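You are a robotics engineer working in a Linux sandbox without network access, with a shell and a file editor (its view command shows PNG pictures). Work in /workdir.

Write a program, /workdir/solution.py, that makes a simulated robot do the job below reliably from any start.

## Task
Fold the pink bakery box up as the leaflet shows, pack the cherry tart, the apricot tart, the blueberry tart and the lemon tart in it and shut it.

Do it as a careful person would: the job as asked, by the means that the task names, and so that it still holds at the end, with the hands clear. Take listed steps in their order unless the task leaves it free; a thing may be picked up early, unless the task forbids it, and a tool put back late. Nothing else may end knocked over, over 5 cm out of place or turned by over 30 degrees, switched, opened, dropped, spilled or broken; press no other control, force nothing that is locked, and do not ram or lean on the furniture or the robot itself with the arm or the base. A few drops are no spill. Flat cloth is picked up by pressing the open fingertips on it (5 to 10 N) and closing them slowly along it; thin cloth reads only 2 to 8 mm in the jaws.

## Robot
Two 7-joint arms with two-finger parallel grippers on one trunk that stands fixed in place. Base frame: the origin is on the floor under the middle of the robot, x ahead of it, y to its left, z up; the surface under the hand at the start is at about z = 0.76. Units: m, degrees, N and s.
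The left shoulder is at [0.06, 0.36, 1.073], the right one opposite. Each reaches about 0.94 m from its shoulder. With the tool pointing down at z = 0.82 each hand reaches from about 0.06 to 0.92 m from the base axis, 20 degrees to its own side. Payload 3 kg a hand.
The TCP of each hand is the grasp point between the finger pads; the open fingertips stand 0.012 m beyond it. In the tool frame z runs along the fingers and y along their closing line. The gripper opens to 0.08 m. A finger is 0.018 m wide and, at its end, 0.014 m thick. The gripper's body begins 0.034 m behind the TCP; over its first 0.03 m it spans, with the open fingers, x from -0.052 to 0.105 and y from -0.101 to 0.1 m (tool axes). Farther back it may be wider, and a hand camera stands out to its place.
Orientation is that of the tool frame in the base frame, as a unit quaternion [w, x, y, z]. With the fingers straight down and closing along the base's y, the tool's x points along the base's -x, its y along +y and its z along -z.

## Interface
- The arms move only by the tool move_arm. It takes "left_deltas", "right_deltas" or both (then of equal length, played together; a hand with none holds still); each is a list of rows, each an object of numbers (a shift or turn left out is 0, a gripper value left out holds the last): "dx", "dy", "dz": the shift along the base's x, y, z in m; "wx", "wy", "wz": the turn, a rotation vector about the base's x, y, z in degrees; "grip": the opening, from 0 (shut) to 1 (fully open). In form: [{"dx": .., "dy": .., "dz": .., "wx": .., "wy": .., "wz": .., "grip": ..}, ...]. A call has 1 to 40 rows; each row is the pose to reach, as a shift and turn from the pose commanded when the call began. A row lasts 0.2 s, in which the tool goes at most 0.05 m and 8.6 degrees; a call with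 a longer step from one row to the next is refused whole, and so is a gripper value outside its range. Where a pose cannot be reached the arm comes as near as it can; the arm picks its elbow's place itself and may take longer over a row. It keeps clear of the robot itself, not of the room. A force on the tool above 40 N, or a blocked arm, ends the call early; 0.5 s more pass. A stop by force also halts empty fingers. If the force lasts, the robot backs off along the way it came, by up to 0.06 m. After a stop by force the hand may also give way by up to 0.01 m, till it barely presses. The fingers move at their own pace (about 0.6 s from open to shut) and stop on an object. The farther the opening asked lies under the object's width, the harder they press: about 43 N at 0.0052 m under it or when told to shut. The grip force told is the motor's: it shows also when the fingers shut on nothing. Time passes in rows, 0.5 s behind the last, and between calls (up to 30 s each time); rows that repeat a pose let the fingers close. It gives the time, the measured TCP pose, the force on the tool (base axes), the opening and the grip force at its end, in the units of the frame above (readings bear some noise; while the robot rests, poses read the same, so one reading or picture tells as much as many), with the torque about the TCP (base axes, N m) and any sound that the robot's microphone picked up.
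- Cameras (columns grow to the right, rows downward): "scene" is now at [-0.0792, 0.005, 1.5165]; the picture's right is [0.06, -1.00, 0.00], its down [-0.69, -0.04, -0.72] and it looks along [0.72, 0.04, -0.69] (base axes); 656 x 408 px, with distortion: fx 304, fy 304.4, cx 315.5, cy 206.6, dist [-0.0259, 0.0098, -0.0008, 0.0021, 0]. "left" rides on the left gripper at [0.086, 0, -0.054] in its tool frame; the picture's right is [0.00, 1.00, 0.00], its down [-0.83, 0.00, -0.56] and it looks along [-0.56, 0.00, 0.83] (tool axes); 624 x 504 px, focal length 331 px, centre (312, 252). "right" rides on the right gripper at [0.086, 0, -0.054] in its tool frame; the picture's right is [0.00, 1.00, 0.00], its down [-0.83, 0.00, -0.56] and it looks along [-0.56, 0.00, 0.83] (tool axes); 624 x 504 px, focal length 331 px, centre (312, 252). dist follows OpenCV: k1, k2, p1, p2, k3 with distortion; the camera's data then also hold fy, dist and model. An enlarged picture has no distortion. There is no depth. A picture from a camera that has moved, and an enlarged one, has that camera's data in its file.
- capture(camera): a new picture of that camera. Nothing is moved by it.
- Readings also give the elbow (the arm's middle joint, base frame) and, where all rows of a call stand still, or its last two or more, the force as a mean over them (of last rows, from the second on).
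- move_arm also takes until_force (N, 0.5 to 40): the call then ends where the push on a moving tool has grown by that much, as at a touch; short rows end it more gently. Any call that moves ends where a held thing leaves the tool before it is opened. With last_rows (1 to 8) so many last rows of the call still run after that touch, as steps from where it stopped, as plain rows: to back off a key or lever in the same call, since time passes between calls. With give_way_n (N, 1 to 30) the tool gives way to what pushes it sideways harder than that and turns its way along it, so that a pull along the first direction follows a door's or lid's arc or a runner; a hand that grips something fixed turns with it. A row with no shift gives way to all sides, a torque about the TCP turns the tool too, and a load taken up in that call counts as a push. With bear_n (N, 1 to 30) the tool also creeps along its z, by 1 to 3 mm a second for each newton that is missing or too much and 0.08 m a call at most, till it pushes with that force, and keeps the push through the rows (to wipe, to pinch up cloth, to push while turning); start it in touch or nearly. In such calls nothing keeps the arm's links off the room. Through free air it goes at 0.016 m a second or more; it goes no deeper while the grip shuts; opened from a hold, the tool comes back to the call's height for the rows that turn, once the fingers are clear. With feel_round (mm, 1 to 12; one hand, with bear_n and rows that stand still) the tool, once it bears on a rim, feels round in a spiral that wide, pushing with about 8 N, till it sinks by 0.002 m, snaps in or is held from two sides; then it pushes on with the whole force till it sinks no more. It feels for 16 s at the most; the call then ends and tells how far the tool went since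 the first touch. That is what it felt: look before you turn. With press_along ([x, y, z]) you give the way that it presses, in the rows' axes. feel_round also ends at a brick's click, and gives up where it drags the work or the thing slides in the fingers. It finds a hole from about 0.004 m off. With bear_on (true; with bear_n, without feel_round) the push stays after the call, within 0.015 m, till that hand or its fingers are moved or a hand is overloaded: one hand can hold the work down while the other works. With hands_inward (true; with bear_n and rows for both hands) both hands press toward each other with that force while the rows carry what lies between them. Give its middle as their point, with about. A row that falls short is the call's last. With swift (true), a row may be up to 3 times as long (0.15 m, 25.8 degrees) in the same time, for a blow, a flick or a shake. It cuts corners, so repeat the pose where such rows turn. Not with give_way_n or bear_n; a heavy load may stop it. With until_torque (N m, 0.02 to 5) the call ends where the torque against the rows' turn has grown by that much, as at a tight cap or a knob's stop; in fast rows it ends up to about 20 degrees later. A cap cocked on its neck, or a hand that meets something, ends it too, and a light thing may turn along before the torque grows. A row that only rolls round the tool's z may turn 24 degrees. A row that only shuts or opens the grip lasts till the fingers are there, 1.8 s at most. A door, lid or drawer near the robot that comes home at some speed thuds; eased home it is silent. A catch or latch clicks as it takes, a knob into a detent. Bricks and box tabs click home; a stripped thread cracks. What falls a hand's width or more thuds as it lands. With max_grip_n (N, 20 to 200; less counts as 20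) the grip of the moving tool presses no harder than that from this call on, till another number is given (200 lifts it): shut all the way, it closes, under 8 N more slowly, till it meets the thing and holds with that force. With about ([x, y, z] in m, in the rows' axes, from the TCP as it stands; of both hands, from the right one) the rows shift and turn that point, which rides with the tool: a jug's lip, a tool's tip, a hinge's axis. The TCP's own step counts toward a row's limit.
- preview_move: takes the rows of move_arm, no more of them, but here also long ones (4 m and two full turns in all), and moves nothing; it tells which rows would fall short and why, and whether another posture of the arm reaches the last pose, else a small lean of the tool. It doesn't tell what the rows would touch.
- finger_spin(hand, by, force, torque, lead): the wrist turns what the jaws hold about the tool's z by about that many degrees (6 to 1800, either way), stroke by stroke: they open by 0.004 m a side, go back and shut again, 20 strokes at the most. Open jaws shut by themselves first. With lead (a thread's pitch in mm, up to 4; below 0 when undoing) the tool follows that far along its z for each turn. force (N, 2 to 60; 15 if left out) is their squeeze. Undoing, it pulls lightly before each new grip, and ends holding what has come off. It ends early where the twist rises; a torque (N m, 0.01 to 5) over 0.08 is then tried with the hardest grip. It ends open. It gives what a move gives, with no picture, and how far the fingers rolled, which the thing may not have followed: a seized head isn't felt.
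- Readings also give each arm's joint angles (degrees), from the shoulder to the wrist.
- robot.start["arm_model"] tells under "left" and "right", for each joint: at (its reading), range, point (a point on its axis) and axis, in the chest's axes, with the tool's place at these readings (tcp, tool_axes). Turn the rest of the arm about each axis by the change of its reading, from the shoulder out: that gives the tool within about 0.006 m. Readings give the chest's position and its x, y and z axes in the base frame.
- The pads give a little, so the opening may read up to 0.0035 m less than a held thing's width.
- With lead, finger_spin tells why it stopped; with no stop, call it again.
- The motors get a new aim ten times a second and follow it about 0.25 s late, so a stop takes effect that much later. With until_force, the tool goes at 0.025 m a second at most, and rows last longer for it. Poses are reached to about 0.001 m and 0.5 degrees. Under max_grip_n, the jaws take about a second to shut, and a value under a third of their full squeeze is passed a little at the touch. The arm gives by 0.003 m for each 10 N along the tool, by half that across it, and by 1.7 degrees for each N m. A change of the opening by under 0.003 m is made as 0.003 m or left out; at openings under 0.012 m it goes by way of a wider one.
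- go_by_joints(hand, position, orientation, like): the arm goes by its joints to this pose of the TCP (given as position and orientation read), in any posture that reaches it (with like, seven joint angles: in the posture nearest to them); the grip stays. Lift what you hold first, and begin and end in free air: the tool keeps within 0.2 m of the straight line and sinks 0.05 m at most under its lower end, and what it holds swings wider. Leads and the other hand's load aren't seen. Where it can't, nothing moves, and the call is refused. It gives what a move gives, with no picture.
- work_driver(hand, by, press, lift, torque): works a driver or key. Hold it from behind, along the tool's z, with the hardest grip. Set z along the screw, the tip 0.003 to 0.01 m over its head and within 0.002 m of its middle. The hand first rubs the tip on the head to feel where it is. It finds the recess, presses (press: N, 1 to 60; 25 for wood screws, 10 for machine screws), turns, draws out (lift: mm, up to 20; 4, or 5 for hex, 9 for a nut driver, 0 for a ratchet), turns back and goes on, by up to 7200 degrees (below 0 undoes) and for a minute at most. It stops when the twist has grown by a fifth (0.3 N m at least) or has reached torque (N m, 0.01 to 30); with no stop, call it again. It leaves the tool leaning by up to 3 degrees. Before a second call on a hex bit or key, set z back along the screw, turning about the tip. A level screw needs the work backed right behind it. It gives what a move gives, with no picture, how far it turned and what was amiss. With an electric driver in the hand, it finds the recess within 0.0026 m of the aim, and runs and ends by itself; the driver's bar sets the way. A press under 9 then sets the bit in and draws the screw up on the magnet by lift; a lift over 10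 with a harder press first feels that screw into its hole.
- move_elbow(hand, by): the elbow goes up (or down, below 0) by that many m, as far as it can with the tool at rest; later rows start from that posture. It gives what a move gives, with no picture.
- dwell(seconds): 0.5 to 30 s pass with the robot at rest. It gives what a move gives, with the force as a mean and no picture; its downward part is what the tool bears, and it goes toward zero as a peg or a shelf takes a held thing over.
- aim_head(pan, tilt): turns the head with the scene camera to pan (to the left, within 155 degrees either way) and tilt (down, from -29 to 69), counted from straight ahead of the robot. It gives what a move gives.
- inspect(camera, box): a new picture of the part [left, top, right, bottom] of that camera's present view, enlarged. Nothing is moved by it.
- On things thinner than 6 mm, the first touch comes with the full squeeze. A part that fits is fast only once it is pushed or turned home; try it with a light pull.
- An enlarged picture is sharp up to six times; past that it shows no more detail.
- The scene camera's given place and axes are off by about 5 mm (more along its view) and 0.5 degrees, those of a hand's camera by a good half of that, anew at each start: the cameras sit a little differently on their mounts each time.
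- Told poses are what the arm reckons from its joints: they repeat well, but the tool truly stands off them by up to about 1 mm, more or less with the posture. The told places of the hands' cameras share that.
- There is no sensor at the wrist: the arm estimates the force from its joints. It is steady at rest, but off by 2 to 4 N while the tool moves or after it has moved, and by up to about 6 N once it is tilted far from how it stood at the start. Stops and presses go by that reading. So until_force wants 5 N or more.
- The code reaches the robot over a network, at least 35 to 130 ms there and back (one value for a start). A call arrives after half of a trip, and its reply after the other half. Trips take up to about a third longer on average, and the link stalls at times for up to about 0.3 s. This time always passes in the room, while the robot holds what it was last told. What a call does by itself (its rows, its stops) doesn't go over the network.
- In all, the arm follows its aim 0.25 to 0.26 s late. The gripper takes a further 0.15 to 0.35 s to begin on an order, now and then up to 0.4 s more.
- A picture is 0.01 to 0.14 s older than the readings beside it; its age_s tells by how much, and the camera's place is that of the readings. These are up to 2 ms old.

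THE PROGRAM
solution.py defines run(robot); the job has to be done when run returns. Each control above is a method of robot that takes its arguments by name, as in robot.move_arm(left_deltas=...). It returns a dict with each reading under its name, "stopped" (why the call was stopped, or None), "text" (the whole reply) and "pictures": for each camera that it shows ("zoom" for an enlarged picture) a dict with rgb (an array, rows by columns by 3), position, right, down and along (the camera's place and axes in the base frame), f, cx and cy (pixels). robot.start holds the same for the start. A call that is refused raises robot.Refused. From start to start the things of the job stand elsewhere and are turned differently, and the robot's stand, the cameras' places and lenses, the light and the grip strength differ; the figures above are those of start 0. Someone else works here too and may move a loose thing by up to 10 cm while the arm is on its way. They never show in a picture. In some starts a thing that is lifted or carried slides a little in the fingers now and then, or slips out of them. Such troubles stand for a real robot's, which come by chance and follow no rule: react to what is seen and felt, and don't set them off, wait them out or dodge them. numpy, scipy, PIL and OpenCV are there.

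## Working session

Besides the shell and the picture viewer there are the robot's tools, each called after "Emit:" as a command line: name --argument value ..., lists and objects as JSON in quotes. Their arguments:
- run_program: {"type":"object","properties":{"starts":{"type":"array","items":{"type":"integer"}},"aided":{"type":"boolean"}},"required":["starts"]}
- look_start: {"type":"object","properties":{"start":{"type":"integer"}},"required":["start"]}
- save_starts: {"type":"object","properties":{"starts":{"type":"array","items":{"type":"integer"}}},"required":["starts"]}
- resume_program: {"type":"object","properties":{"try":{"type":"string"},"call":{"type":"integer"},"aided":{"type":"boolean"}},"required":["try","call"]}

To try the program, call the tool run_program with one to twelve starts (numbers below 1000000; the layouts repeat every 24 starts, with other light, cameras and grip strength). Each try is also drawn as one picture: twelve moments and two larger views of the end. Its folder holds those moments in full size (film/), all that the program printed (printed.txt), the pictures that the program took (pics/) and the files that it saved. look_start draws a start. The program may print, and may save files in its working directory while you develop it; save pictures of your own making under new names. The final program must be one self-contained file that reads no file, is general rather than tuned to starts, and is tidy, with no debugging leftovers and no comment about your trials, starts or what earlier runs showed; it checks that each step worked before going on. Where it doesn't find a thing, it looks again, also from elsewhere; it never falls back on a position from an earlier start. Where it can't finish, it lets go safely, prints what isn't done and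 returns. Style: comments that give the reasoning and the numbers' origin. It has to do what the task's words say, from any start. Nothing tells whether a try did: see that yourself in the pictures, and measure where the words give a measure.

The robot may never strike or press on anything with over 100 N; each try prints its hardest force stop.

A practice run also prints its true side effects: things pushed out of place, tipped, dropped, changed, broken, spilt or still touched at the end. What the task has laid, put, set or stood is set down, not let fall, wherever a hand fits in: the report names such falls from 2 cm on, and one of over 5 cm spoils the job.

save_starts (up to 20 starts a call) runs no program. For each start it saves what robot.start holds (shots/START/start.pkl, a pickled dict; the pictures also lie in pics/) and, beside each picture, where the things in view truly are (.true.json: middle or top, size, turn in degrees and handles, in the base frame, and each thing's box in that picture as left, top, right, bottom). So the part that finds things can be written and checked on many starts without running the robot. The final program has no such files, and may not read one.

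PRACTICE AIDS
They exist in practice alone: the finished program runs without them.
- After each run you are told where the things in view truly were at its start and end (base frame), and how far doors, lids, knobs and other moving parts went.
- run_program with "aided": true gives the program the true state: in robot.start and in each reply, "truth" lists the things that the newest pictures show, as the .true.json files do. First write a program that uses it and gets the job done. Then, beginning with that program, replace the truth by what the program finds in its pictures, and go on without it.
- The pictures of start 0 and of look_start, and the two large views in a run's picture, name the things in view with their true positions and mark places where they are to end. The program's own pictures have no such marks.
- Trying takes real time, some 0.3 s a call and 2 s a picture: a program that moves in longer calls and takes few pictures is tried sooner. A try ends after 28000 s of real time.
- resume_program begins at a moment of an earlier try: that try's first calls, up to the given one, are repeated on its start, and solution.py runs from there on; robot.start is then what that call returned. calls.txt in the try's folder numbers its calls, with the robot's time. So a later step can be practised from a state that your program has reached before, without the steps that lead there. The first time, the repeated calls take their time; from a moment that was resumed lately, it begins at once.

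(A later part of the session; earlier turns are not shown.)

```bash
cd /workdir && cat src/p2_eyes.py
```

```text
# The blank, measured in pictures of it. u runs across it and v from its front to its lid,
# both from the middle of the base.
TABLE = 0.76
CARD = 0.003
LEVEL = TABLE + 0.0013        # the creases lie in the middle of the card
SIDE, END = 0.0915, 0.0765    # the base's creases
EAR = 0.0733                  # the ears' creases
WALL = 0.0512                 # height of a wall
LID = 0.1431                  # from the lid's crease to the flap's
WING = 0.087                  # the wings' creases
BALANCE = 0.055               # v of the blank's centre of mass
LEFT, RIGHT, FRONT, BACK = -1, 1, -1, 1


def both_halves(half):
    return half + [(-u, v) for u, v in reversed(half)]


def panel_table():
    """Name -> (parent, a point of its crease, the way out from the crease, outline)."""
    top, lid = -END - WALL, END + WALL
    inner = [(0.0885, -0.1345), (0.0858, -0.1836), (0.067, -0.1836), (0.065, -0.1863),
             (0.034, -0.1863), (0.032, -0.1836)]
    panels = {
        "base": (None, (0, 0), (0, 1), both_halves([(SIDE, -END), (SIDE, END)])),
        "front": ("base", (0, -END), (0, -1), both_halves([(0.0925, -END), (0.0925, top)])),
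        "top": ("front", (0, top), (0, -1), both_halves([(0.0925, top), (0.0925, -0.1345)])),
        "inner": ("top", (0, -0.1345), (0, -1), both_halves(inner)),
        "back": ("base", (0, END), (0, 1), both_halves([(0.091, END), (0.091, lid)])),
        "lid": ("back", (0, lid), (0, 1), both_halves([(WING, lid), (WING, lid + LID)])),
        "flap": ("lid", (0, lid + LID), (0, 1), both_halves([(0.082, lid + LID), (0.0704, 0.313)])),
    }
    wing = [(0.007, 0), (0.008, 0.008), (0.0125, 0.017), (0.022, 0.025), (0.034, 0.033),
            (0.052, 0.043), (0.12, 0.043), (0.1355, 0)]
    ear = [(0.0945, EAR), (0.0945, 0.1326), (0.130, 0.1326), (0.1405, 0.113), (0.1405, EAR)]
    for s in (LEFT, RIGHT):
        side = [(SIDE, -0.075), (SIDE + 0.051, -0.075), (SIDE + 0.051, 0.075), (SIDE, 0.075)]
        panels["side", s] = ("base", (s * SIDE, 0), (s, 0), [(s * u, v) for u, v in side])
        panels["wing", s] = ("lid", (s * WING, 0), (s, 0), [(s * (WING + u), lid + v) for v, u in wing])
        for e in (FRONT, BACK):
            panels["ear", s, e] = (("side", s), (0, e * EAR), (0, e), [(s * u, e * v) for u, v in ear])
    return {name: (parent, np.append(crease, 0.0), np.append(out, 0.0), np.pad(outline, ((0, 0), (0, 1))))
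            for name, (parent, crease, out, outline) in panels.items()}


PANELS = panel_table()


def rim_points():
    """Points every 6 mm along all outlines: their panels' numbers, places and directions."""
    found = []
    for number, (*_, outline) in enumerate(PANELS.values()):
        for a, b in zip(outline, np.roll(outline, -1, 0)):
            length = np.linalg.norm(b - a)
            count = max(1, int(length / 0.006))
            found += [(number, a + (b - a) * (k + 0.5) / count, (b - a) / length) for k in range(count)]
    return map(np.array, zip(*found))


RIM_PANEL, RIM, RIM_WAY = rim_points()


class Box(dict):
    """Where the box is ("x", "y", "yaw") and how far each panel is folded."""

    def but(self, changes):
        return Box({**self, **changes})

    def shifted(self, by):
        return self.but({"x": self["x"] + by[0], "y": self["y"] + by[1]})

    @property
    def axes(self):
        return turn(Z * self["yaw"])

    def at(self, u, v, height=0.0):
        return np.array([self["x"], self["y"], LEVEL]) + self.axes @ [u, v, height]

    def frames(self):
        """For each panel the turn and shift that take it from the flat blank to where it is."""
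        frames = {"base": (self.axes, self.at(0, 0))}
        for name, (parent, crease, out, _) in PANELS.items():
            if parent:
                axes, origin = frames[parent]
                fold = turn(np.cross(out, Z) * self[name])
                frames[name] = axes @ fold, origin + axes @ (crease - fold @ crease)
        return frames

    def outlines(self):
        return [PANELS[name][3] @ axes.T + origin for name, (axes, origin) in self.frames().items()]

    def rim(self):
        """The rim points, their directions and their panels' normals."""
        axes, origins = (np.array(part)[RIM_PANEL] for part in zip(*self.frames().values()))
        return np.einsum("nij,nj->ni", axes, RIM) + origins, np.einsum("nij,nj->ni", axes, RIM_WAY), axes[:, :, 2]


def sample(image, pixels, border=0.0):
    return cv2.remap(image, pixels.astype(np.float32), None, cv2.INTER_LINEAR, borderValue=border)


class Picture:
    """A hand camera's picture with its pinkness (1 card, 0 anything else) and what the robot hides."""

    def __init__(self, shot, mount, robot_parts):
        self.rgb, self.mount, self.f = shot["rgb"], mount, shot["f"]
        self.place = np.array(shot["position"])
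        self.axes = np.array([shot["right"], shot["down"], shot["along"]])
        self.centre = np.array([shot["cx"], shot["cy"]])
        # Logarithms make light and shade drop out and a colour cast a mere offset.
        self.log = np.log(self.rgb.astype(np.float32) + 10)
        self.open = 1 - self.cover([cv2.convexHull(self.project(part).astype(np.float32))[:, 0]
                                    for part in robot_parts]).astype(np.float32)
        pink = cv2.GaussianBlur(self.log @ np.float32([1, -2, 1]), (0, 0), 0.7)
        levels = np.array([-0.12, 0.35])   # table and card under white light
        seen = pink[self.open > 0][::7]
        for _ in range(4):
            groups = seen[seen < levels.mean()], seen[seen >= levels.mean()]
            levels = [np.median(group) if len(group) > 300 else level for group, level in zip(groups, levels)]
            levels = np.array([levels[0], max(levels[1], levels[0] + 0.25)])
        self.pink = np.clip((pink - levels[0]) / (levels[1] - levels[0]), 0, 1).astype(np.float32)

    def project(self, points, mount=None):
        """Pixels of points. The mount is how far the camera is shifted and turned from its data."""
        mount = self.mount if mount is None else mount
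        local = ((points - self.place) @ self.axes.T - mount[:3]) @ turn(mount[3:])
        return self.centre + self.f * local[..., :2] / np.maximum(local[..., 2:], 0.01)

    def cover(self, polygons):
        mask = np.zeros(self.rgb.shape[:2], np.uint8)
        for polygon in polygons:
            cv2.fillPoly(mask, [np.round(polygon * 16).astype(np.int32)], 1, shift=4)
        return mask

    def shadow(self, box):
        return self.cover(map(self.project, box.outlines()))

    def plan(self, image, middle, half, step):
        """An image as seen from straight above at the height of middle: rows along x, columns along y."""
        offsets = np.arange(-round(half / step), round(half / step) + 1) * step
        points = middle + offsets[:, None, None] * X + offsets[None, :, None] * Y
        return sample(image, self.project(points)), points

    def agreement(self, box):
        """How much more pink than not there is where the box would be, in pixels."""
        return float(((2 * self.pink - 1) * self.open)[self.shadow(box) > 0].sum())

    def edges(self, box, reach):
        """Looks up to reach pixels across the box's contour for the step from card to no card.
        Gives the rim points that found it, their outward directions, the pixels where they belong,
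        and how many had a clear view."""
        points, ways, normals = box.rim()
        pixels = self.project(points)
        way = self.project(points + 1e-3 * ways) - pixels
        out = way[:, ::-1] * [1, -1] / np.linalg.norm(way, axis=1, keepdims=True)
        shadow = self.shadow(box).astype(np.float32)
        probe = sample(shadow, pixels[:, None] + np.array([-6, -3, -2, 2, 3, 6])[:, None] * out[:, None])
        ahead, behind = probe[:, 3:].mean(1), probe[:, :3].mean(1)
        out[ahead > behind] *= -1
        # The card's thickness moves the contour outward from the middle plane's.
        bulge = abs(((self.project(points + CARD / 2 * normals) - pixels) * out).sum(1))
        offsets = np.arange(-reach - 3, reach + 3.1, 0.5)
        lines = pixels[:, None] + (bulge[:, None] + offsets)[..., None] * out[:, None]
        clear = (abs(ahead - behind) > 0.9) & (sample(self.open, lines).min(1) > 0.99)
        pink = sample(self.pink, lines)
        steps = np.lib.stride_tricks.sliding_window_view(pink, 13, 1) @ np.sign(np.arange(6, -7, -1)) / 6
        best = np.argmax(steps - 0.2 * abs(offsets[6:-6]) / reach, 1)
        rows = np.arange(len(best))
        found = np.flatnonzero(clear & (steps[rows, best] > 0.5))
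        window = pink[rows[:, None], best[:, None] + np.arange(13)][found]
        inside, outside = window[:, :2].mean(1), window[:, -2:].mean(1)
        filled = (window.mean(1) - outside) / np.maximum(inside - outside, 0.3)
        exact = offsets[6:-6][best[found]] + (filled - 0.5) * 6.5
        return found, out[found], pixels[found] + exact[:, None] * out[found], clear.sum()


def search(picture, box, middle, turns):
    """Slides and turns the box's contour over the pink of a picture, in steps of 4 mm."""
    step, half = 0.004, 0.36
    vote = np.where(picture.pink > 0.5, 1, -0.4).astype(np.float32) * picture.open
    field, points = picture.plan(vote, middle, half + 0.24, step)
    # The walls are drawn where this camera would see them on the table.
    eye = picture.place
    flat = [eye + (outline - eye) * (eye[2] - LEVEL) / (eye[2] - outline[:, 2:]) - box.at(0, 0)
            for outline in box.outlines()]
    best = (-np.inf,)
    for by in turns:
        shape = np.zeros((2 * round(half / step) + 1,) * 2, np.uint8)
        for outline in flat:
            cells = ((outline @ turn(Z * by).T)[:, 1::-1] + half) / step
            cv2.fillPoly(shape, [np.round(cells * 16).astype(np.int32)], 1, shift=4)
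        template = 2.0 * shape - cv2.dilate(shape, np.ones((9, 9), np.uint8))
        scores = cv2.matchTemplate(field, template.astype(np.float32), cv2.TM_CCORR)
        row, column = np.unravel_index(scores.argmax(), scores.shape)
        x, y, _ = points[row + len(shape) // 2, column + len(shape) // 2]
        best = max(best, (scores.max(), x, y, wrap(box["yaw"] + by)))
    return box.but(dict(zip(("x", "y", "yaw"), best[1:])))


def fit(pictures, box, leeway, mounts=(), reaches=(12, 8, 5, 3, 3)):
    """Draws the box's contour onto the pink's by robust least squares. leeway tells which of the
    box's numbers may change, and by how much. The given camera mounts are corrected as well.
    Returns the box and the share of its contour that lies within 1.5 pixels of an edge."""
    mount_leeway = [0.003] * 3 + [0.3] * 3    # as the cameras' data state
    scale = np.array([*leeway.values()] + mount_leeway * len(mounts))
    start = np.concatenate([[box[name] for name in leeway], *mounts])

    def settle(change):
        values = start + change * scale
        for k, mount in enumerate(mounts):
            mount[:] = values[len(leeway) + 6 * k:][:6]
        return box.but(dict(zip(leeway, values)))

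    def misses(change, edges):
        points = settle(change).rim()[0]
        return np.concatenate([((picture.project(points[found]) - goal) * out).sum(1)
                               for picture, (found, out, goal, _) in zip(pictures, edges)])

    change = np.zeros(len(scale))
    for reach in reaches:
        edges = [picture.edges(settle(change), reach) for picture in pictures]
        miss = misses(change, edges)
        slope = np.array([(misses(change + 0.01 * unit, edges) - miss) / 0.01 for unit in np.eye(len(scale))])
        step = np.zeros(len(scale))
        for _ in range(5):
            # Neighbouring points err alike, so each counts as if it were good to 2 pixels only.
            weighted = slope * 0.25 / (1 + ((miss + step @ slope) / (reach / 4)) ** 2)
            step = -np.linalg.solve(weighted @ slope.T + np.eye(len(scale)), weighted @ miss + change)
        change += step
    support = (abs(misses(change, edges)) < 1.5).sum() / max(100, sum(edge[3] for edge in edges))
    return settle(change), support


# Colours as log(red / green) and log(green / blue), measured in pictures. Tarts in packing order.
TARTS = {"cherry": (1.3, 0.1), "apricot": (0.7, 1.5), "blueberry": (0.4, -0.3), "lemon": (0.25, 1.65)}
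OTHER_COLOURS = [(0.38, 0.6), (0.5, 0.05), (0.15, 0.2)]   # pastry, card, table and tin
TART_TOP = TABLE + 0.0225     # of a filling, on the tray or in the box


def find_tarts(picture, middle):
    """The middles of the fillings (discs of 20 mm radius in a pastry rim) that a picture shows."""
    step = 0.0015
    chroma, points = picture.plan(-np.diff(picture.log), middle * [1, 1, 0] + Z * TART_TOP, 0.4, step)
    seen = sample(picture.open, picture.project(points)) > 0.99
    colours = np.float32([*TARTS.values(), *OTHER_COLOURS])
    kind = np.array([((chroma - colour) ** 2) @ np.float32([2, 1]) for colour in colours]).argmin(0)
    radius = np.hypot(*np.mgrid[-18:19, -18:19]) * step

    def share(mask, low, high):
        ring = ((radius >= low) & (radius < high)).astype(np.float32)
        return cv2.filter2D(mask.astype(np.float32), -1, ring / ring.sum(), borderType=cv2.BORDER_CONSTANT)

    crust = np.minimum(2 * share(chroma[..., 1] > 0.25, 0.021, 0.025), 1) * (share(seen, 0, 0.023) > 0.99)
    found = {}
    for number, name in enumerate(TARTS):
        filling = (kind == number) & seen
        score = (share(filling, 0, 0.018) - share(filling, 0.023, 0.027)) * crust
        if score.max() > 0.6:
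            near = np.linalg.norm(points - points.reshape(-1, 3)[score.argmax()], axis=2) < 0.024
            found[name] = points[near & filling].mean(0)
    return found


def find_table_edge(pictures):
    """The x of the table's near edge: the sharpest change of colour that runs all along y."""
    steps = []
    for picture in pictures:
        middle = np.array([0.6, picture.place[1], TABLE])
        colour, points = picture.plan(picture.log, middle, 0.25, 0.002)
        usable = picture.plan(picture.open * (picture.pink < 0.5), middle, 0.25, 0.002)[0] > 0.99
        change = colour[:-4] - colour[4:]
        change[~(usable[:-4] & usable[4:])] = np.nan
        steps.append(change)
    steps = np.concatenate(steps, 1)
    sharpness = [np.linalg.norm(np.nanmedian(row, 0)) if np.isfinite(row).sum() > 150 else 0 for row in steps]
    return points[2 + np.argmax(np.convolve(sharpness, np.ones(3), "same")), 0, 0]
```

```bash
cd /workdir && cat src/p3_watch.py
```

```text
class Watch:
    """What the robot knows of the box, the tarts and the table, and how it looks at them."""

    def __init__(self, robot):
        self.robot = robot
        self.arms = Arms(robot)
        self.mounts = {hand: np.zeros(6) for hand in HANDS}
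        self.box = Box(dict.fromkeys(["x", "y", "yaw", *PANELS], 0.0))
        self.edge = None      # x of the table's near edge
        self.tarts = {}       # last seen places
        self.tray = None      # its middle and axes

    def robot_parts(self, hand):
        """Point sets whose hulls cover what of the robot can get into a hand's picture."""
        def block(xs, ys, zs):
            return np.array([(x, y, z) for x in xs for y in ys for z in zs])

        parts = []
        for which in HANDS:
            place, axes = self.arms.pose(which)
            pad = self.arms.opening(which) / 2
            own = [np.vstack([block((-0.011, 0.011), (s * (pad - 0.001), s * (pad + thick)), [z])
                              for thick, z in ((0.015, 0.013), (0.028, -0.034))]) for s in (-1, 1)]
            if which != hand:
                own += [block((-0.033, 0.033), (-0.105, 0.105), (-0.034, -0.11)),
                        block((-0.055, 0.11), (-0.03, 0.03), (-0.05, -0.11)),
                        block((-0.055, 0.055), (-0.055, 0.055), (-0.11, -0.28))]
            parts += [points @ axes.T + place for points in own]
        return parts

    def picture(self, hand):
        shot = self.robot.capture(camera=hand)["pictures"][hand]
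        return Picture(shot, self.mounts[hand], self.robot_parts(hand))

    def view(self, hand, x, y, yaw=0.0, lean=14.0, height=0.36):
        """A picture from above (x, y). From 0.36 m the whole blank fits in, at about 1 mm a pixel."""
        self.clear(hand)
        self.arms.view(hand, np.array([x, y, TABLE + height]), yaw, lean)
        return self.picture(hand)

    def roof(self):
        """A TCP height at which a hand passes over the box."""
        return max(LEVEL + WALL, np.vstack(self.box.outlines())[:, 2].max()) + 0.05

    def clear(self, hand):
        place, _ = self.arms.aim[hand]
        if place[2] < self.roof() - 0.01:
            self.arms.rise(hand, self.roof() - place[2] + 0.01)

    def travel(self, hand, place, axes, opening):
        """To a pose above the work, over the box rather than through it."""
        self.clear(hand)
        over = np.array([*place[:2], max(place[2], self.roof())])
        self.arms.fly(hand, [(over, axes, opening), (place, axes)])

    def park(self, hand, away=0.45):
        """Aside from the box, high enough to pass over anything on the table."""
        s = 1 if hand == "left" else -1
        place = np.array([0.5, self.box["y"] + s * away, TABLE + 0.26])
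        if np.linalg.norm(place - self.arms.aim[hand][0]) > 0.02:
            self.travel(hand, place, upright(-60 * s), 0.0)

    def survey(self):
        """Finds the blank, the tarts and the table's edge, and how the cameras truly sit."""
        pictures = [self.view("left", 0.6, 0.22)]
        self.find_all_tarts(pictures[0])
        for x, y in ((0.6, -0.28), (0.6, -0.55), (0.75, -0.3)):
            picture = self.view("right", x, y)
            pictures.append(picture)
            rough = search(picture, self.box, picture.place * [1, 1, 0] + [0.1, 0, LEVEL], range(0, 360, 5))
            box, support = fit([picture], rough, {"x": 0.02, "y": 0.02, "yaw": 5})
            if support > 0.3:
                break
        else:
            raise GiveUp("no flat pink box was found")
        self.box = box
        self.edge = find_table_edge(pictures)
        # A camera's error turns with its hand, so views from opposite sides tell it from the box's place.
        x, y, _ = box.at(0, 0.06)
        pictures = [self.view("right", x - 0.04, y), self.view("right", x + 0.03, y - 0.05, 180, 20)]
        self.arms.view("right", np.array([0.55, y - 0.3, TABLE + 0.36]), 90)
        pictures += [self.view("left", x - 0.03, y + 0.25, -90, 5), self.view("left", x - 0.08, y + 0.2)]
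        self.box, _ = fit(pictures, box, {"x": 0.02, "y": 0.02, "yaw": 5}, list(self.mounts.values()))
        self.park("left")

    def find_all_tarts(self, picture):
        """Looks from further places until all four tarts are seen."""
        self.tarts = {}
        for y in (0.4, 0.05, 0.6, None):
            self.tarts.update(find_tarts(picture, picture.place + 0.1 * X))
            if len(self.tarts) == len(TARTS):
                # The tarts stand in a rectangle that is longer the way the tray is.
                places = np.array([*self.tarts.values()])
                self.tray = places.mean(0), np.linalg.svd(places - places.mean(0))[2][:2].T
                return
            if y is not None:
                picture = self.view("left", 0.68, y)
        raise GiveUp("only these tarts were found: " + ", ".join(self.tarts))

    def tray_gap(self, points):
        """How far points keep from the tray, which measures 0.19 by 0.145 m."""
        middle, axes = self.tray
        return (abs((points - middle) @ axes) - [0.095, 0.0725]).max(-1)

    def match(self, picture, box, unsure):
        """Fits the box to a picture. The panels in unsure may stand at any angle."""
        leeway = {"x": 0.01, "y": 0.01, "yaw": 3.0}
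        box, _ = fit([picture], box, leeway, reaches=(12, 8, 5))
        for name in unsure:
            # Where the contour does not tell angles apart, the expected one wins.
            box = max((box.but({name: box[name] + by}) for by in range(-120, 61, 6) if -30 < box[name] + by < 125),
                      key=lambda trial: picture.agreement(trial) - 2 * abs(trial[name] - box[name]))
        leeway.update({name: 2.0 for name in PANELS if box[name]})
        leeway.update(dict.fromkeys(unsure, 10.0))
        return fit([picture], box, leeway, reaches=(8, 5, 3, 3))

    def look(self, *unsure, hand="right", v=-0.06):
        """Finds the box anew, from above the point v of its middle line."""
        for dx, dy in ((-0.04, 0.0), (-0.09, -0.05), (0.02, -0.08)):
            x, y, _ = self.box.at(0, v)
            picture = self.view(hand, x + dx, y + (dy if hand == "right" else -dy))
            box, support = self.match(picture, self.box, unsure)
            if support < 0.75:
                moved = search(picture, self.box, self.box.at(0, 0), range(-45, 46, 5))
                box, support = max((box, support), self.match(picture, moved, unsure), key=lambda pair: pair[1])
            if support > 0.55:
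                self.box = box
                return
        raise Snag("the box does not look as it should")
```

```bash
cd /workdir && cat src/p4_fold.py
```

```text
def tool(box, yaw, lean=0.0):
    """A hand's orientation at the box. At yaw 90 or -90 it closes along u, with its camera
    toward the front or the lid; with lean above 0 its fingers point toward the front."""
    return box.axes @ turn(-X * lean) @ upright(yaw)


def tip_ways(lean):
    """For a hand with this lean, in (v, height): along the fingers, and square to them upward."""
    return np.array([-sin(lean), -cos(lean)]), np.sign(lean) * np.array([-cos(lean), sin(lean)])


class Flat:
    """A panel that lies on the table and is folded by the back of an upright finger."""

    def __init__(self, box, u, v, out, length, axes):
        self.crease, self.out, self.length, self.axes = box.at(u, v), box.axes @ out, length, axes

    def outside(self, gap=0.0):
        """The pose with the fingertip on the table, 8 mm off the panel's edge."""
        return self.crease + self.out * (self.length + 0.008 + FINGER + gap / 2) + Z * (TIP + TABLE - LEVEL), self.axes

    def pushing(self, angle, first, depth):
        """The pose that keeps the panel at angle. Up to 90 degrees its edge rests against the
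        finger, depth above the tip at the first angle and 9 mm at the last; then the tip's
        corner bears on its back."""
        along = cos(angle) * self.out + sin(angle) * Z
        back = sin(angle) * self.out - cos(angle) * Z
        if angle <= 90:
            tip = self.length * along - Z * np.interp(angle, [first, 90], [depth, 0.009])
        else:
            tip = (self.length - 0.009) * along
        return self.crease + tip + CARD / 2 * back + FINGER * self.out + TIP * Z, self.axes


class Fold(Watch):
    """The steps of the leaflet. The box lies with its lid to the left, so that the left hand
    can pin it there while the right one folds."""

    def pin_pose(self, spot, axes):
        lean = np.degrees(np.arccos(-axes[2, 2]))
        # A leaning fingertip touches with its edge, 9 mm off its middle.
        return spot + Z * (CARD / 2 + TIP * cos(lean) + 0.009 * sin(lean)) - axes[:, 2] * [TIP, TIP, 0], axes

    def touch_down(self, hand, place, axes, opening):
        """Lowers a hand till it touches what should be at place."""
        self.travel(hand, place + Z * 0.06, axes, opening)
        self.arms.enter(hand, place + Z * 0.008, axes)
        if not self.arms.feel(hand, -Z * 0.015):
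            raise Snag("the %s hand found no card to press on" % hand)

    def pin(self, hand, spot, axes, opening=FULL):
        """Pins flat card under both fingertips. 25 N hold against a crease and stay well under the
        robot's 40 N stop."""
        self.touch_down(hand, *self.pin_pose(spot, axes), opening)
        self.arms.bear(hand, 25)

    def pinch(self, hand, place, axes, opening, aside=np.zeros(3), thickness=CARD, **options):
        """Takes upright card between the jaws, coming down from aside where it may lean that way."""
        self.travel(hand, place + aside + Z * 0.05, axes, opening)
        self.arms.enter(hand, place + aside, axes)
        self.arms.move(hand, [(place + aside * part, axes, opening * part) for part in (0.75, 0.5, 0.25, 0, 0)],
                       **options)
        if not 0.4 * thickness < self.arms.opening(hand) < 2 * thickness:
            raise Snag("the %s hand did not get hold of the card" % hand)

    def let_go(self, hand):
        """Frees a hand from whatever it pins or holds."""
        if self.arms.aim[hand][0][2] < self.roof() - 0.01:
            self.arms.grip(hand, max(0.032, self.arms.opening(hand)), max_grip_n=200)
            self.clear(hand)

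    def touch_edge(self, hand, panel, gap=0.0):
        """Sets a fingertip on the table outside a panel and brings it up to the edge.
        Gives how far that lies from where it was seen."""
        start, _ = panel.outside(gap)
        self.arms.fly(hand, [(start + Z * height, panel.axes, gap) for height in (0.03, 0.016, 0.008)])
        self.arms.move(hand, [(start - Z * 0.0014, panel.axes)], until_force=5)
        if not self.arms.feel(hand, -panel.out * 0.018):
            raise Snag("the panel's edge was not felt")
        self.arms.shift(hand, Z * 0.0002, bear_n=10, press_along=list(-panel.out))
        return (self.arms.pose(hand)[0] - start) @ panel.out + 0.008

    def pry(self, hand, panel, rises, gap=0.0):
        """Gets a panel off the table: the finger presses on its edge with 10 N and takes it up by
        friction. The edge creeps down the finger meanwhile, so it is done in two strokes."""
        arms = self.arms
        self.travel(hand, panel.outside(gap)[0] + Z * 0.05, panel.axes, gap)
        for stroke, rise in enumerate(rises):
            if stroke:
                arms.shift(hand, panel.out * 0.012, step=0.006)
                arms.aim[hand] = arms.pose(hand)
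            off = self.touch_edge(hand, panel, gap)
            if not stroke:
                felt = panel.crease + panel.out * (off + gap / 2)
            arms.shift(hand, Z * rise, step=0.001, bear_n=10, press_along=list(-panel.out))
        panel.crease = felt
        tip = arms.pose(hand)[0] - TIP * Z - felt
        angle = np.degrees(np.arccos(np.clip((tip @ panel.out - FINGER + 0.0005) / panel.length, -1, 1)))
        if not 20 < angle < 66:
            raise Snag("the panel slid off the finger")
        depth = panel.length * sin(angle) - 0.001 - tip[2]
        arms.move(hand, [panel.pushing(to, angle, depth) for to in np.linspace(angle + 4, 70, 5)])
        place = arms.aim[hand][0]
        arms.fly(hand, [(place + panel.out * 0.02 + Z * 0.005, panel.axes), (place + panel.out * 0.025 + Z * 0.05, panel.axes)])

    def crease(self, hand, panel, top, seconds, back):
        """Bends a lifted panel to top and waits, since the card's set grows for some seconds."""
        def at(angle):
            return panel.pushing(angle, 30, 0.012)

        start = at(30)[0] + panel.out * 0.012
        self.travel(hand, start + Z * 0.06, panel.axes, 0.0)
        self.arms.enter(hand, start, panel.axes)
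        self.arms.move(hand, [*map(at, range(30, top, 8)), *[at(top)] * (2 + 5 * seconds)])
        self.arms.move(hand, [*map(at, range(top, back, -12)), at(back)])
        self.arms.fly(hand, [at(min(back, 65)), (at(min(back, 65))[0] + panel.out * 0.01 + Z * 0.05, panel.axes)])

    # Placing the box

    def margins(self, box, shifts, left=(), right=(), supported=(), clear=()):
        """For each shift of the box, the least margin by which the poses left and right are in reach,
        the points in supported over the table, and the card and the points in clear off the tray."""
        margins = [self.arms.slack(hand, place + shifts, axes) + 0.004
                   for hand, poses in zip(HANDS, (left, right)) for place, axes, *_ in poses]
        supported = [*supported, box.at(0, 0) - 0.045 * X, box.at(0, BALANCE) - 0.05 * X]
        margins += [point[0] + shifts[:, 0] - self.edge for point in supported]
        margins += [self.tray_gap(point + shifts) for point in (*clear, *np.vstack(box.outlines()), *box.rim()[0][::6])]
        return np.minimum(np.min(margins, 0), 0.02)

    def better_place(self, needs, yaws):
        """Where the box should go, at one of these yaws (the first for choice), for the needs of the
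        next step. None if it will do where it is."""
        shifts = np.pad(np.mgrid[-0.2:0.2:81j, -0.3:0.45:151j].reshape(2, -1).T, ((0, 0), (0, 1)))
        options = []
        for yaw in yaws:
            box = self.box.but({"yaw": yaw})
            margins = self.margins(box, shifts, **needs(box))
            merits = margins - 0.02 * np.linalg.norm(shifts, axis=1) - 0.0008 * abs(yaw - yaws[0])
            merits -= 0.15 * np.maximum(0, -0.35 - box["y"] - shifts[:, 1])   # things stand at the table's right end
            options.append((merits.max(), margins[merits.argmax()], box.shifted(shifts[merits.argmax()])))
        _, margin, box = max(options, key=lambda option: option[0])
        here = self.margins(self.box, np.zeros((1, 3)), **needs(self.box))[0]
        return None if abs(wrap(self.box["yaw"] - box["yaw"])) < 7 and here > min(0.003, margin - 0.004) else box

    def drag(self, goal):
        """Moves the flat blank under a fingertip, which it follows by about 92 %, without turning."""
        self.touch_down("right", *self.pin_pose(self.box.at(0, 0.02), upright(0)), 0.0)
        self.arms.shift("right", -Z * 0.004)
        self.arms.shift("right", (goal.at(0, 0) - self.box.at(0, 0)) / 0.92, step=0.01)
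        self.box = goal

    def station(self, yaw, needs):
        """Brings the box to about that yaw, at a place that suits the next step."""
        for _ in range(5):
            goal = self.better_place(needs, [yaw, yaw + 5, yaw + 10])
            if goal is None:
                return
            self.carry(goal)
            self.look(v=0.05)
        raise Snag("the box did not come to its place")

    def carry(self, goal):
        """Slides the box toward goal by a wall, turning it as far as the wrist allows. It turns about
        its centre of mass, and the lid sweeps over the table."""
        arms, box = self.arms, self.box
        wanted = wrap(goal["yaw"], -90) - wrap(box["yaw"], -90)
        if box["inner"] > 60:
            place, yaws, thickness = box.at(0, -0.073, 0.038), (0, 180), 0.01
        else:
            place, yaws, thickness = box.at(-SIDE * np.sign(cos(box["yaw"])), 0.03, 0.038), (-90, 90), CARD
        low, high = arms.yaw_range("right", box.at(0, 0))
        yaws = sorted((wrap(box["yaw"] + yaw, (low + high) / 2) for yaw in yaws), key=abs)
        by, yaw = max(((np.clip(wanted, low - yaw, high - yaw), yaw) for yaw in yaws if low < yaw < high),
                      key=lambda choice: abs(choice[0]))
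        start, end = box.at(0, BALANCE), goal.at(0, BALANCE)
        stops = [(start + (end - start) * part, by * part) for part in np.linspace(0, 1, 6)[1:]]
        if abs(wanted) > 40:
            # Both ends of the blank reach 0.27 m from there; the leaflet stands 0.37 m from the edge.
            pivot = np.array([self.edge + 0.075, start[1], LEVEL])
            while self.tray_gap(pivot) < 0.285:
                pivot[1] -= 0.005
            stops = [(pivot, angle) for angle in np.linspace(0, by, int(abs(by) / 8) + 2)]
            stops += [(end, by)] * bool(by == wanted)
        self.pinch("right", place, upright(yaw), 0.05, thickness=thickness, max_grip_n=25)
        try:
            arms.move("right", [(middle + turn(Z * angle) @ (place - start) + Z * 0.0005, upright(yaw + angle))
                                for middle, angle in stops], step=0.02, loaded=True)
        finally:
            now, axes = arms.pose("right")
            angle = arms.lean_and_yaw("right", now, axes)[3] - yaw
            x, y, _ = now + turn(Z * angle) @ (box.at(0, 0) - place)
            self.box = box.but({"x": x, "y": y, "yaw": wrap(box["yaw"] + angle)})
        self.let_go("right")

    # The sides

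    def facing(self, box=None):
        """The box as it lies, or end for end if its front is to the left. Its sides are alike either way."""
        box = box or self.box
        return box.but({"yaw": wrap(2 * box["yaw"]) / 2})

    def base_pin(self, box):
        return box.at(0.008, 0.05), turn(Z * 20) @ tool(box, -90, 28)

    def end_pin(self, box):
        """On the panel beyond the base's left end, shifted so as to stay over the table."""
        return box.at(np.clip(0.0013 * box["yaw"], -0.03, 0.03), 0.17), tool(box, -90, 18)

    def side_panel(self, box, s, v):
        return Flat(box, s * SIDE, v, s * X, 0.051, tool(box, 90))

    def sides(self, below):
        """The sides that stand at less than below, with their names and where they are in facing()."""
        flip = 1 if abs(self.box["yaw"]) < 90 else -1
        return [(("side", s * flip), s) for s in (RIGHT, LEFT) if self.box["side", s * flip] < below]

    def side_needs(self, box):
        box = self.facing(box)
        end, axes = self.end_pin(box)
        return dict(left=[self.pin_pose(*self.base_pin(box)), self.pin_pose(end, axes)],
                    right=[self.side_panel(box, RIGHT, v).outside() for v in (-0.055, 0.03)],
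                    supported=[end - 0.048 * X])

    def lift_sides(self):
        for _ in range(4):
            self.look()
            goal = self.better_place(self.side_needs, [self.box["yaw"]])
            if goal is None:
                break
            self.drag(goal)
        # Pinned any farther from the crease, the base comes up instead of the side.
        self.pin("left", *self.base_pin(self.facing()))
        self.look()
        for name, s in self.sides(25):
            self.pry("right", self.side_panel(self.facing(), s, -0.055), (0.022, 0.030))
            self.box[name] = 33.0
            self.look(name)
        self.let_go("left")

    def crease_sides(self):
        self.pin("left", *self.end_pin(self.facing()))
        self.look()
        for name, s in self.sides(83)[::-1]:
            self.crease("right", self.side_panel(self.facing(), s, 0.03), 162, 10, 88)
            # The ears are bent back a little where they meet the table.
            self.box.update({name: 88.0, ("ear", name[1], FRONT): -20.0, ("ear", name[1], BACK): -20.0})
            self.look(name, ("ear", name[1], FRONT), ("ear", name[1], BACK))
        self.let_go("left")

    # The ears

    def wall_pose(self, box):
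        return box.at(-SIDE, 0.044, 0.036), tool(box, -90, 30)

    def tray_needs(self, box):
        """For the ears and the front. The near wall will be pressed down, so it has to be over the table."""
        return dict(left=[self.wall_pose(box)], supported=[box.at(-SIDE, 0.044), box.at(-0.04, 0.285)],
                    right=[(box.at(SIDE + 0.012, 0.12, 0.036), tool(box, -90))])

    def fold_ears(self):
        self.station(0, self.tray_needs)
        self.look()
        self.pin("left", self.box.at(0.01, 0.285), tool(self.box, -90, 16))
        self.look()
        # The back ears have to stand square, or the back wall jams on them. The front ones stay
        # short of that, or they end up in the inner wall's way.
        for s, e, top, rest, rows in ((RIGHT, FRONT, 138, 78, 8), (LEFT, FRONT, 138, 78, 8),
                                      (LEFT, BACK, 160, 90, 30), (RIGHT, BACK, 160, 90, 30)):
            if self.box["ear", s, e] < 60:
                self.fold_ear(s, e, top, rest, rows)
                self.box["ear", s, e] = rest - 1.0
                self.look(("ear", s, e))
        self.let_go("left")

    def fold_ear(self, s, e, top, rest, rows):
        """Pinches an ear from above and swings it round its upright crease."""
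        box = self.box

        def at(angle):
            swing = turn(Z * s * e * angle)
            return box.at(s * SIDE, e * EAR, 0.036) + swing @ box.axes @ Y * e * 0.047, swing @ tool(box, -90 * s * e)

        self.pinch("right", *at(0), 0.064, aside=box.axes @ X * s * 0.012)
        self.arms.move("right", [*map(at, np.linspace(0, top, 21)), *[at(top)] * (1 + rows),
                                 *map(at, np.linspace(top, rest, 10))])
        self.let_go("right")

    # The front wall

    def fold_front(self):
        self.station(0, self.tray_needs)
        self.look()
        self.pinch("left", *self.wall_pose(self.box), 0.064, aside=self.box.axes @ X * -0.012)
        self.arms.bear("left", 15)
        self.look()
        self.pry_front()
        self.roll_front()
        self.latch_front()
        self.box.update(front=89.0, top=90.0, inner=90.0)
        self.let_go("right")
        self.let_go("left")
        self.look("front", "inner")

    def pry_front(self):
        """Lifts the inner wall's edge by 51 mm in one go. The finger leans over with the card, which
        keeps the push from buckling the chain of panels."""
        arms, box = self.arms, self.box
        panel = Flat(box, 0, -END - WALL, -Y, 0.056, tool(box, 0))
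        self.travel("right", panel.outside()[0] + Z * 0.05, panel.axes, 0.0)
        self.touch_edge("right", panel)

        def at(height):
            lean = turn(np.cross(panel.out, Z) * 25 * height / 0.051)
            inward = 0.075 - np.sqrt(0.075 ** 2 - height ** 2)
            return Z * height - panel.out * inward + lean @ (panel.out * FINGER + Z * TIP), lean @ panel.axes

        for low in (0.0, 0.017, 0.034):
            origin = arms.aim["right"][0] - at(low)[0]
            arms.move("right", [(origin + place, axes) for place, axes in map(at, low + np.linspace(0, 0.017, 13)[1:])],
                      bear_n=11, press_along=list(-panel.out))
        arms.shift("right", panel.out * 0.03, step=0.008)
        arms.fly("right", [(arms.pose("right")[0] + Z * 0.01, panel.axes)])

    def straddle(self, v, height, gap):
        """Open jaws across the front wall: the pad of the finger nearer the lid is at v, the tips at height."""
        return self.box.at(0, v - gap / 2, height + TIP), tool(self.box, 0), gap

    def roll_front(self):
        """One finger stands the front up, tips the inner wall over and pushes it down inside, while
        the other keeps the front wall from springing back."""
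        def stand(angle):
            return self.straddle(-END - 0.102 * cos(angle) - CARD / 2 * sin(angle) - FINGER,
                                 0.102 * sin(angle) - 0.014, 0.036)

        def tip(angle):
            arm = np.interp(angle, [90, 130], [0.037, 0.043])
            return self.straddle(-END - arm * cos(angle) - CARD / 2 * sin(angle) - FINGER,
                                 WALL + arm * sin(angle) - CARD / 2 * cos(angle),
                                 np.interp(angle, [150, 180], [0.036, 0.05]))

        def tuck(angle):
            arm = np.interp(angle, [0, 60], [0.030, 0.038])
            v = -0.0697 + arm * cos(angle) + CARD / 2 * sin(angle)
            # The outer finger comes down wide of the wall's top before it closes in.
            return self.straddle(v, WALL - arm * sin(angle) + CARD / 2 * cos(angle),
                                 v + np.interp(angle, [20, 40], [0.092, 0.0785]))

        place, axes, gap = stand(10)
        start = place - self.box.axes @ Y * 0.015
        self.arms.fly("right", [(start + Z * 0.06, axes, gap)])
        self.arms.enter("right", start, axes)
        self.arms.move("right", [stand(angle) for angle in (*np.arange(10, 25, 1.5), *range(27, 41, 3), *range(45, 91, 5))])
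        self.arms.move("right", [tip(angle) for angle in range(95, 181, 5)])
        for first in (0, 24, 44):
            self.arms.move("right", [tuck(angle) for angle in range(first, max(first + 17, 21), 4)])
        self.arms.move("right", [self.straddle(v, height, v + 0.0785)
                                 for v, height in ((-0.055, 0.019), (-0.060, 0.019), (-0.065, 0.020))])

    def latch_front(self):
        """Squeezes the double wall, rising so that the tabs ride over the base to their slots, then
        presses them home with the palm."""
        arms = self.arms
        axes = tool(self.box, 0)

        def at(height):
            return self.box.at(0, -0.0715, height), axes

        arms.move("right", [(*at(0.033), 0.0)] * 2, max_grip_n=45)
        for _ in range(8):
            arms.shift("right", Z * 0.0015, 0.0)
            if arms.opening("right") < 0.0125:
                break
        else:
            raise Snag("the inner wall did not close up")
        arms.move("right", [(*at(0.040), 0.014)] * 2, max_grip_n=200)
        arms.move("right", [at(0.026)], step=0.003)
        arms.feel("right", -Z * 0.01, 8)
        arms.move("right", [arms.aim["right"]] * 8, bear_n=18, press_along=[0, 0, -1])
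        arms.grip("right", 0.0, max_grip_n=30)
        arms.move("right", [(*arms.aim["right"], 0.013)] * 12, bear_n=25, press_along=[0, 0, -1], max_grip_n=200)

    # The lid's wings and flap

    def flap_panel(self, box, u=0.0):
        return Flat(box, u, END + WALL + LID, Y, 0.042, tool(box, 0))

    def wing_panel(self, box, s):
        return Flat(box, s * WING, 0.192, s * X, 0.043, tool(box, 90))

    def lid_needs(self, box):
        """For the wings and the flap. The left hand's camera and outer finger come down near the tray."""
        return dict(left=[self.flap_panel(box, -0.02).pushing(125, 30, 0.012)],
                    right=[self.wing_panel(box, RIGHT).outside()], supported=[box.at(-0.04, 0.258)],
                    clear=[box.at(0.02, 0.38), box.at(-0.02, 0.38)])

    def fold_wings(self):
        self.station(0, self.lid_needs)
        self.look(v=0.05)
        self.pin("left", self.box.at(0, 0.258), tool(self.box, -90, 30), 0.048)
        self.look(v=0.05)
        for s in (RIGHT, LEFT):
            if self.box["wing", s] < 87:
                panel = self.wing_panel(self.box, s)
                if self.box["wing", s] < 25:
                    self.pry("right", panel, (0.019, 0.026))
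                self.crease("right", panel, 165, 5, 75)
                self.box["wing", s] = 93.0
                self.look(("wing", s), v=0.05)
        self.let_go("left")

    def side_grip(self, hand, s):
        """Holds the box down by a side wall, leaning away from the lid."""
        self.pinch(hand, self.box.at(s * SIDE, -0.038, 0.042), tool(self.box, 90, -30), 0.032)
        self.arms.bear(hand, 24)

    def fold_flap(self):
        """The flap is left at 70 degrees, so that it will press on the front wall and keep the lid shut."""
        if self.box["flap"] < 25:
            self.look(hand="left", v=0.36)
            # Any wider, the fingers would bend the near wing back.
            self.pin("right", self.box.at(0.02, 0.16), tool(self.box, 90, -6), 0.032)
            self.look(hand="left", v=0.36)
            self.pry("left", self.flap_panel(self.box, -0.04), (0.019, 0.026), gap=0.04)
            self.box["flap"] = 33.0
            self.let_go("right")
        self.side_grip("right", RIGHT)
        self.look("flap", hand="left", v=0.25)
        self.crease("left", self.flap_panel(self.box, -0.02), 125, 5, 60)
        self.box["flap"] = 70.0
        self.let_go("right")
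        self.look("flap", hand="left", v=0.25)
        self.park("left", 0.55)
```

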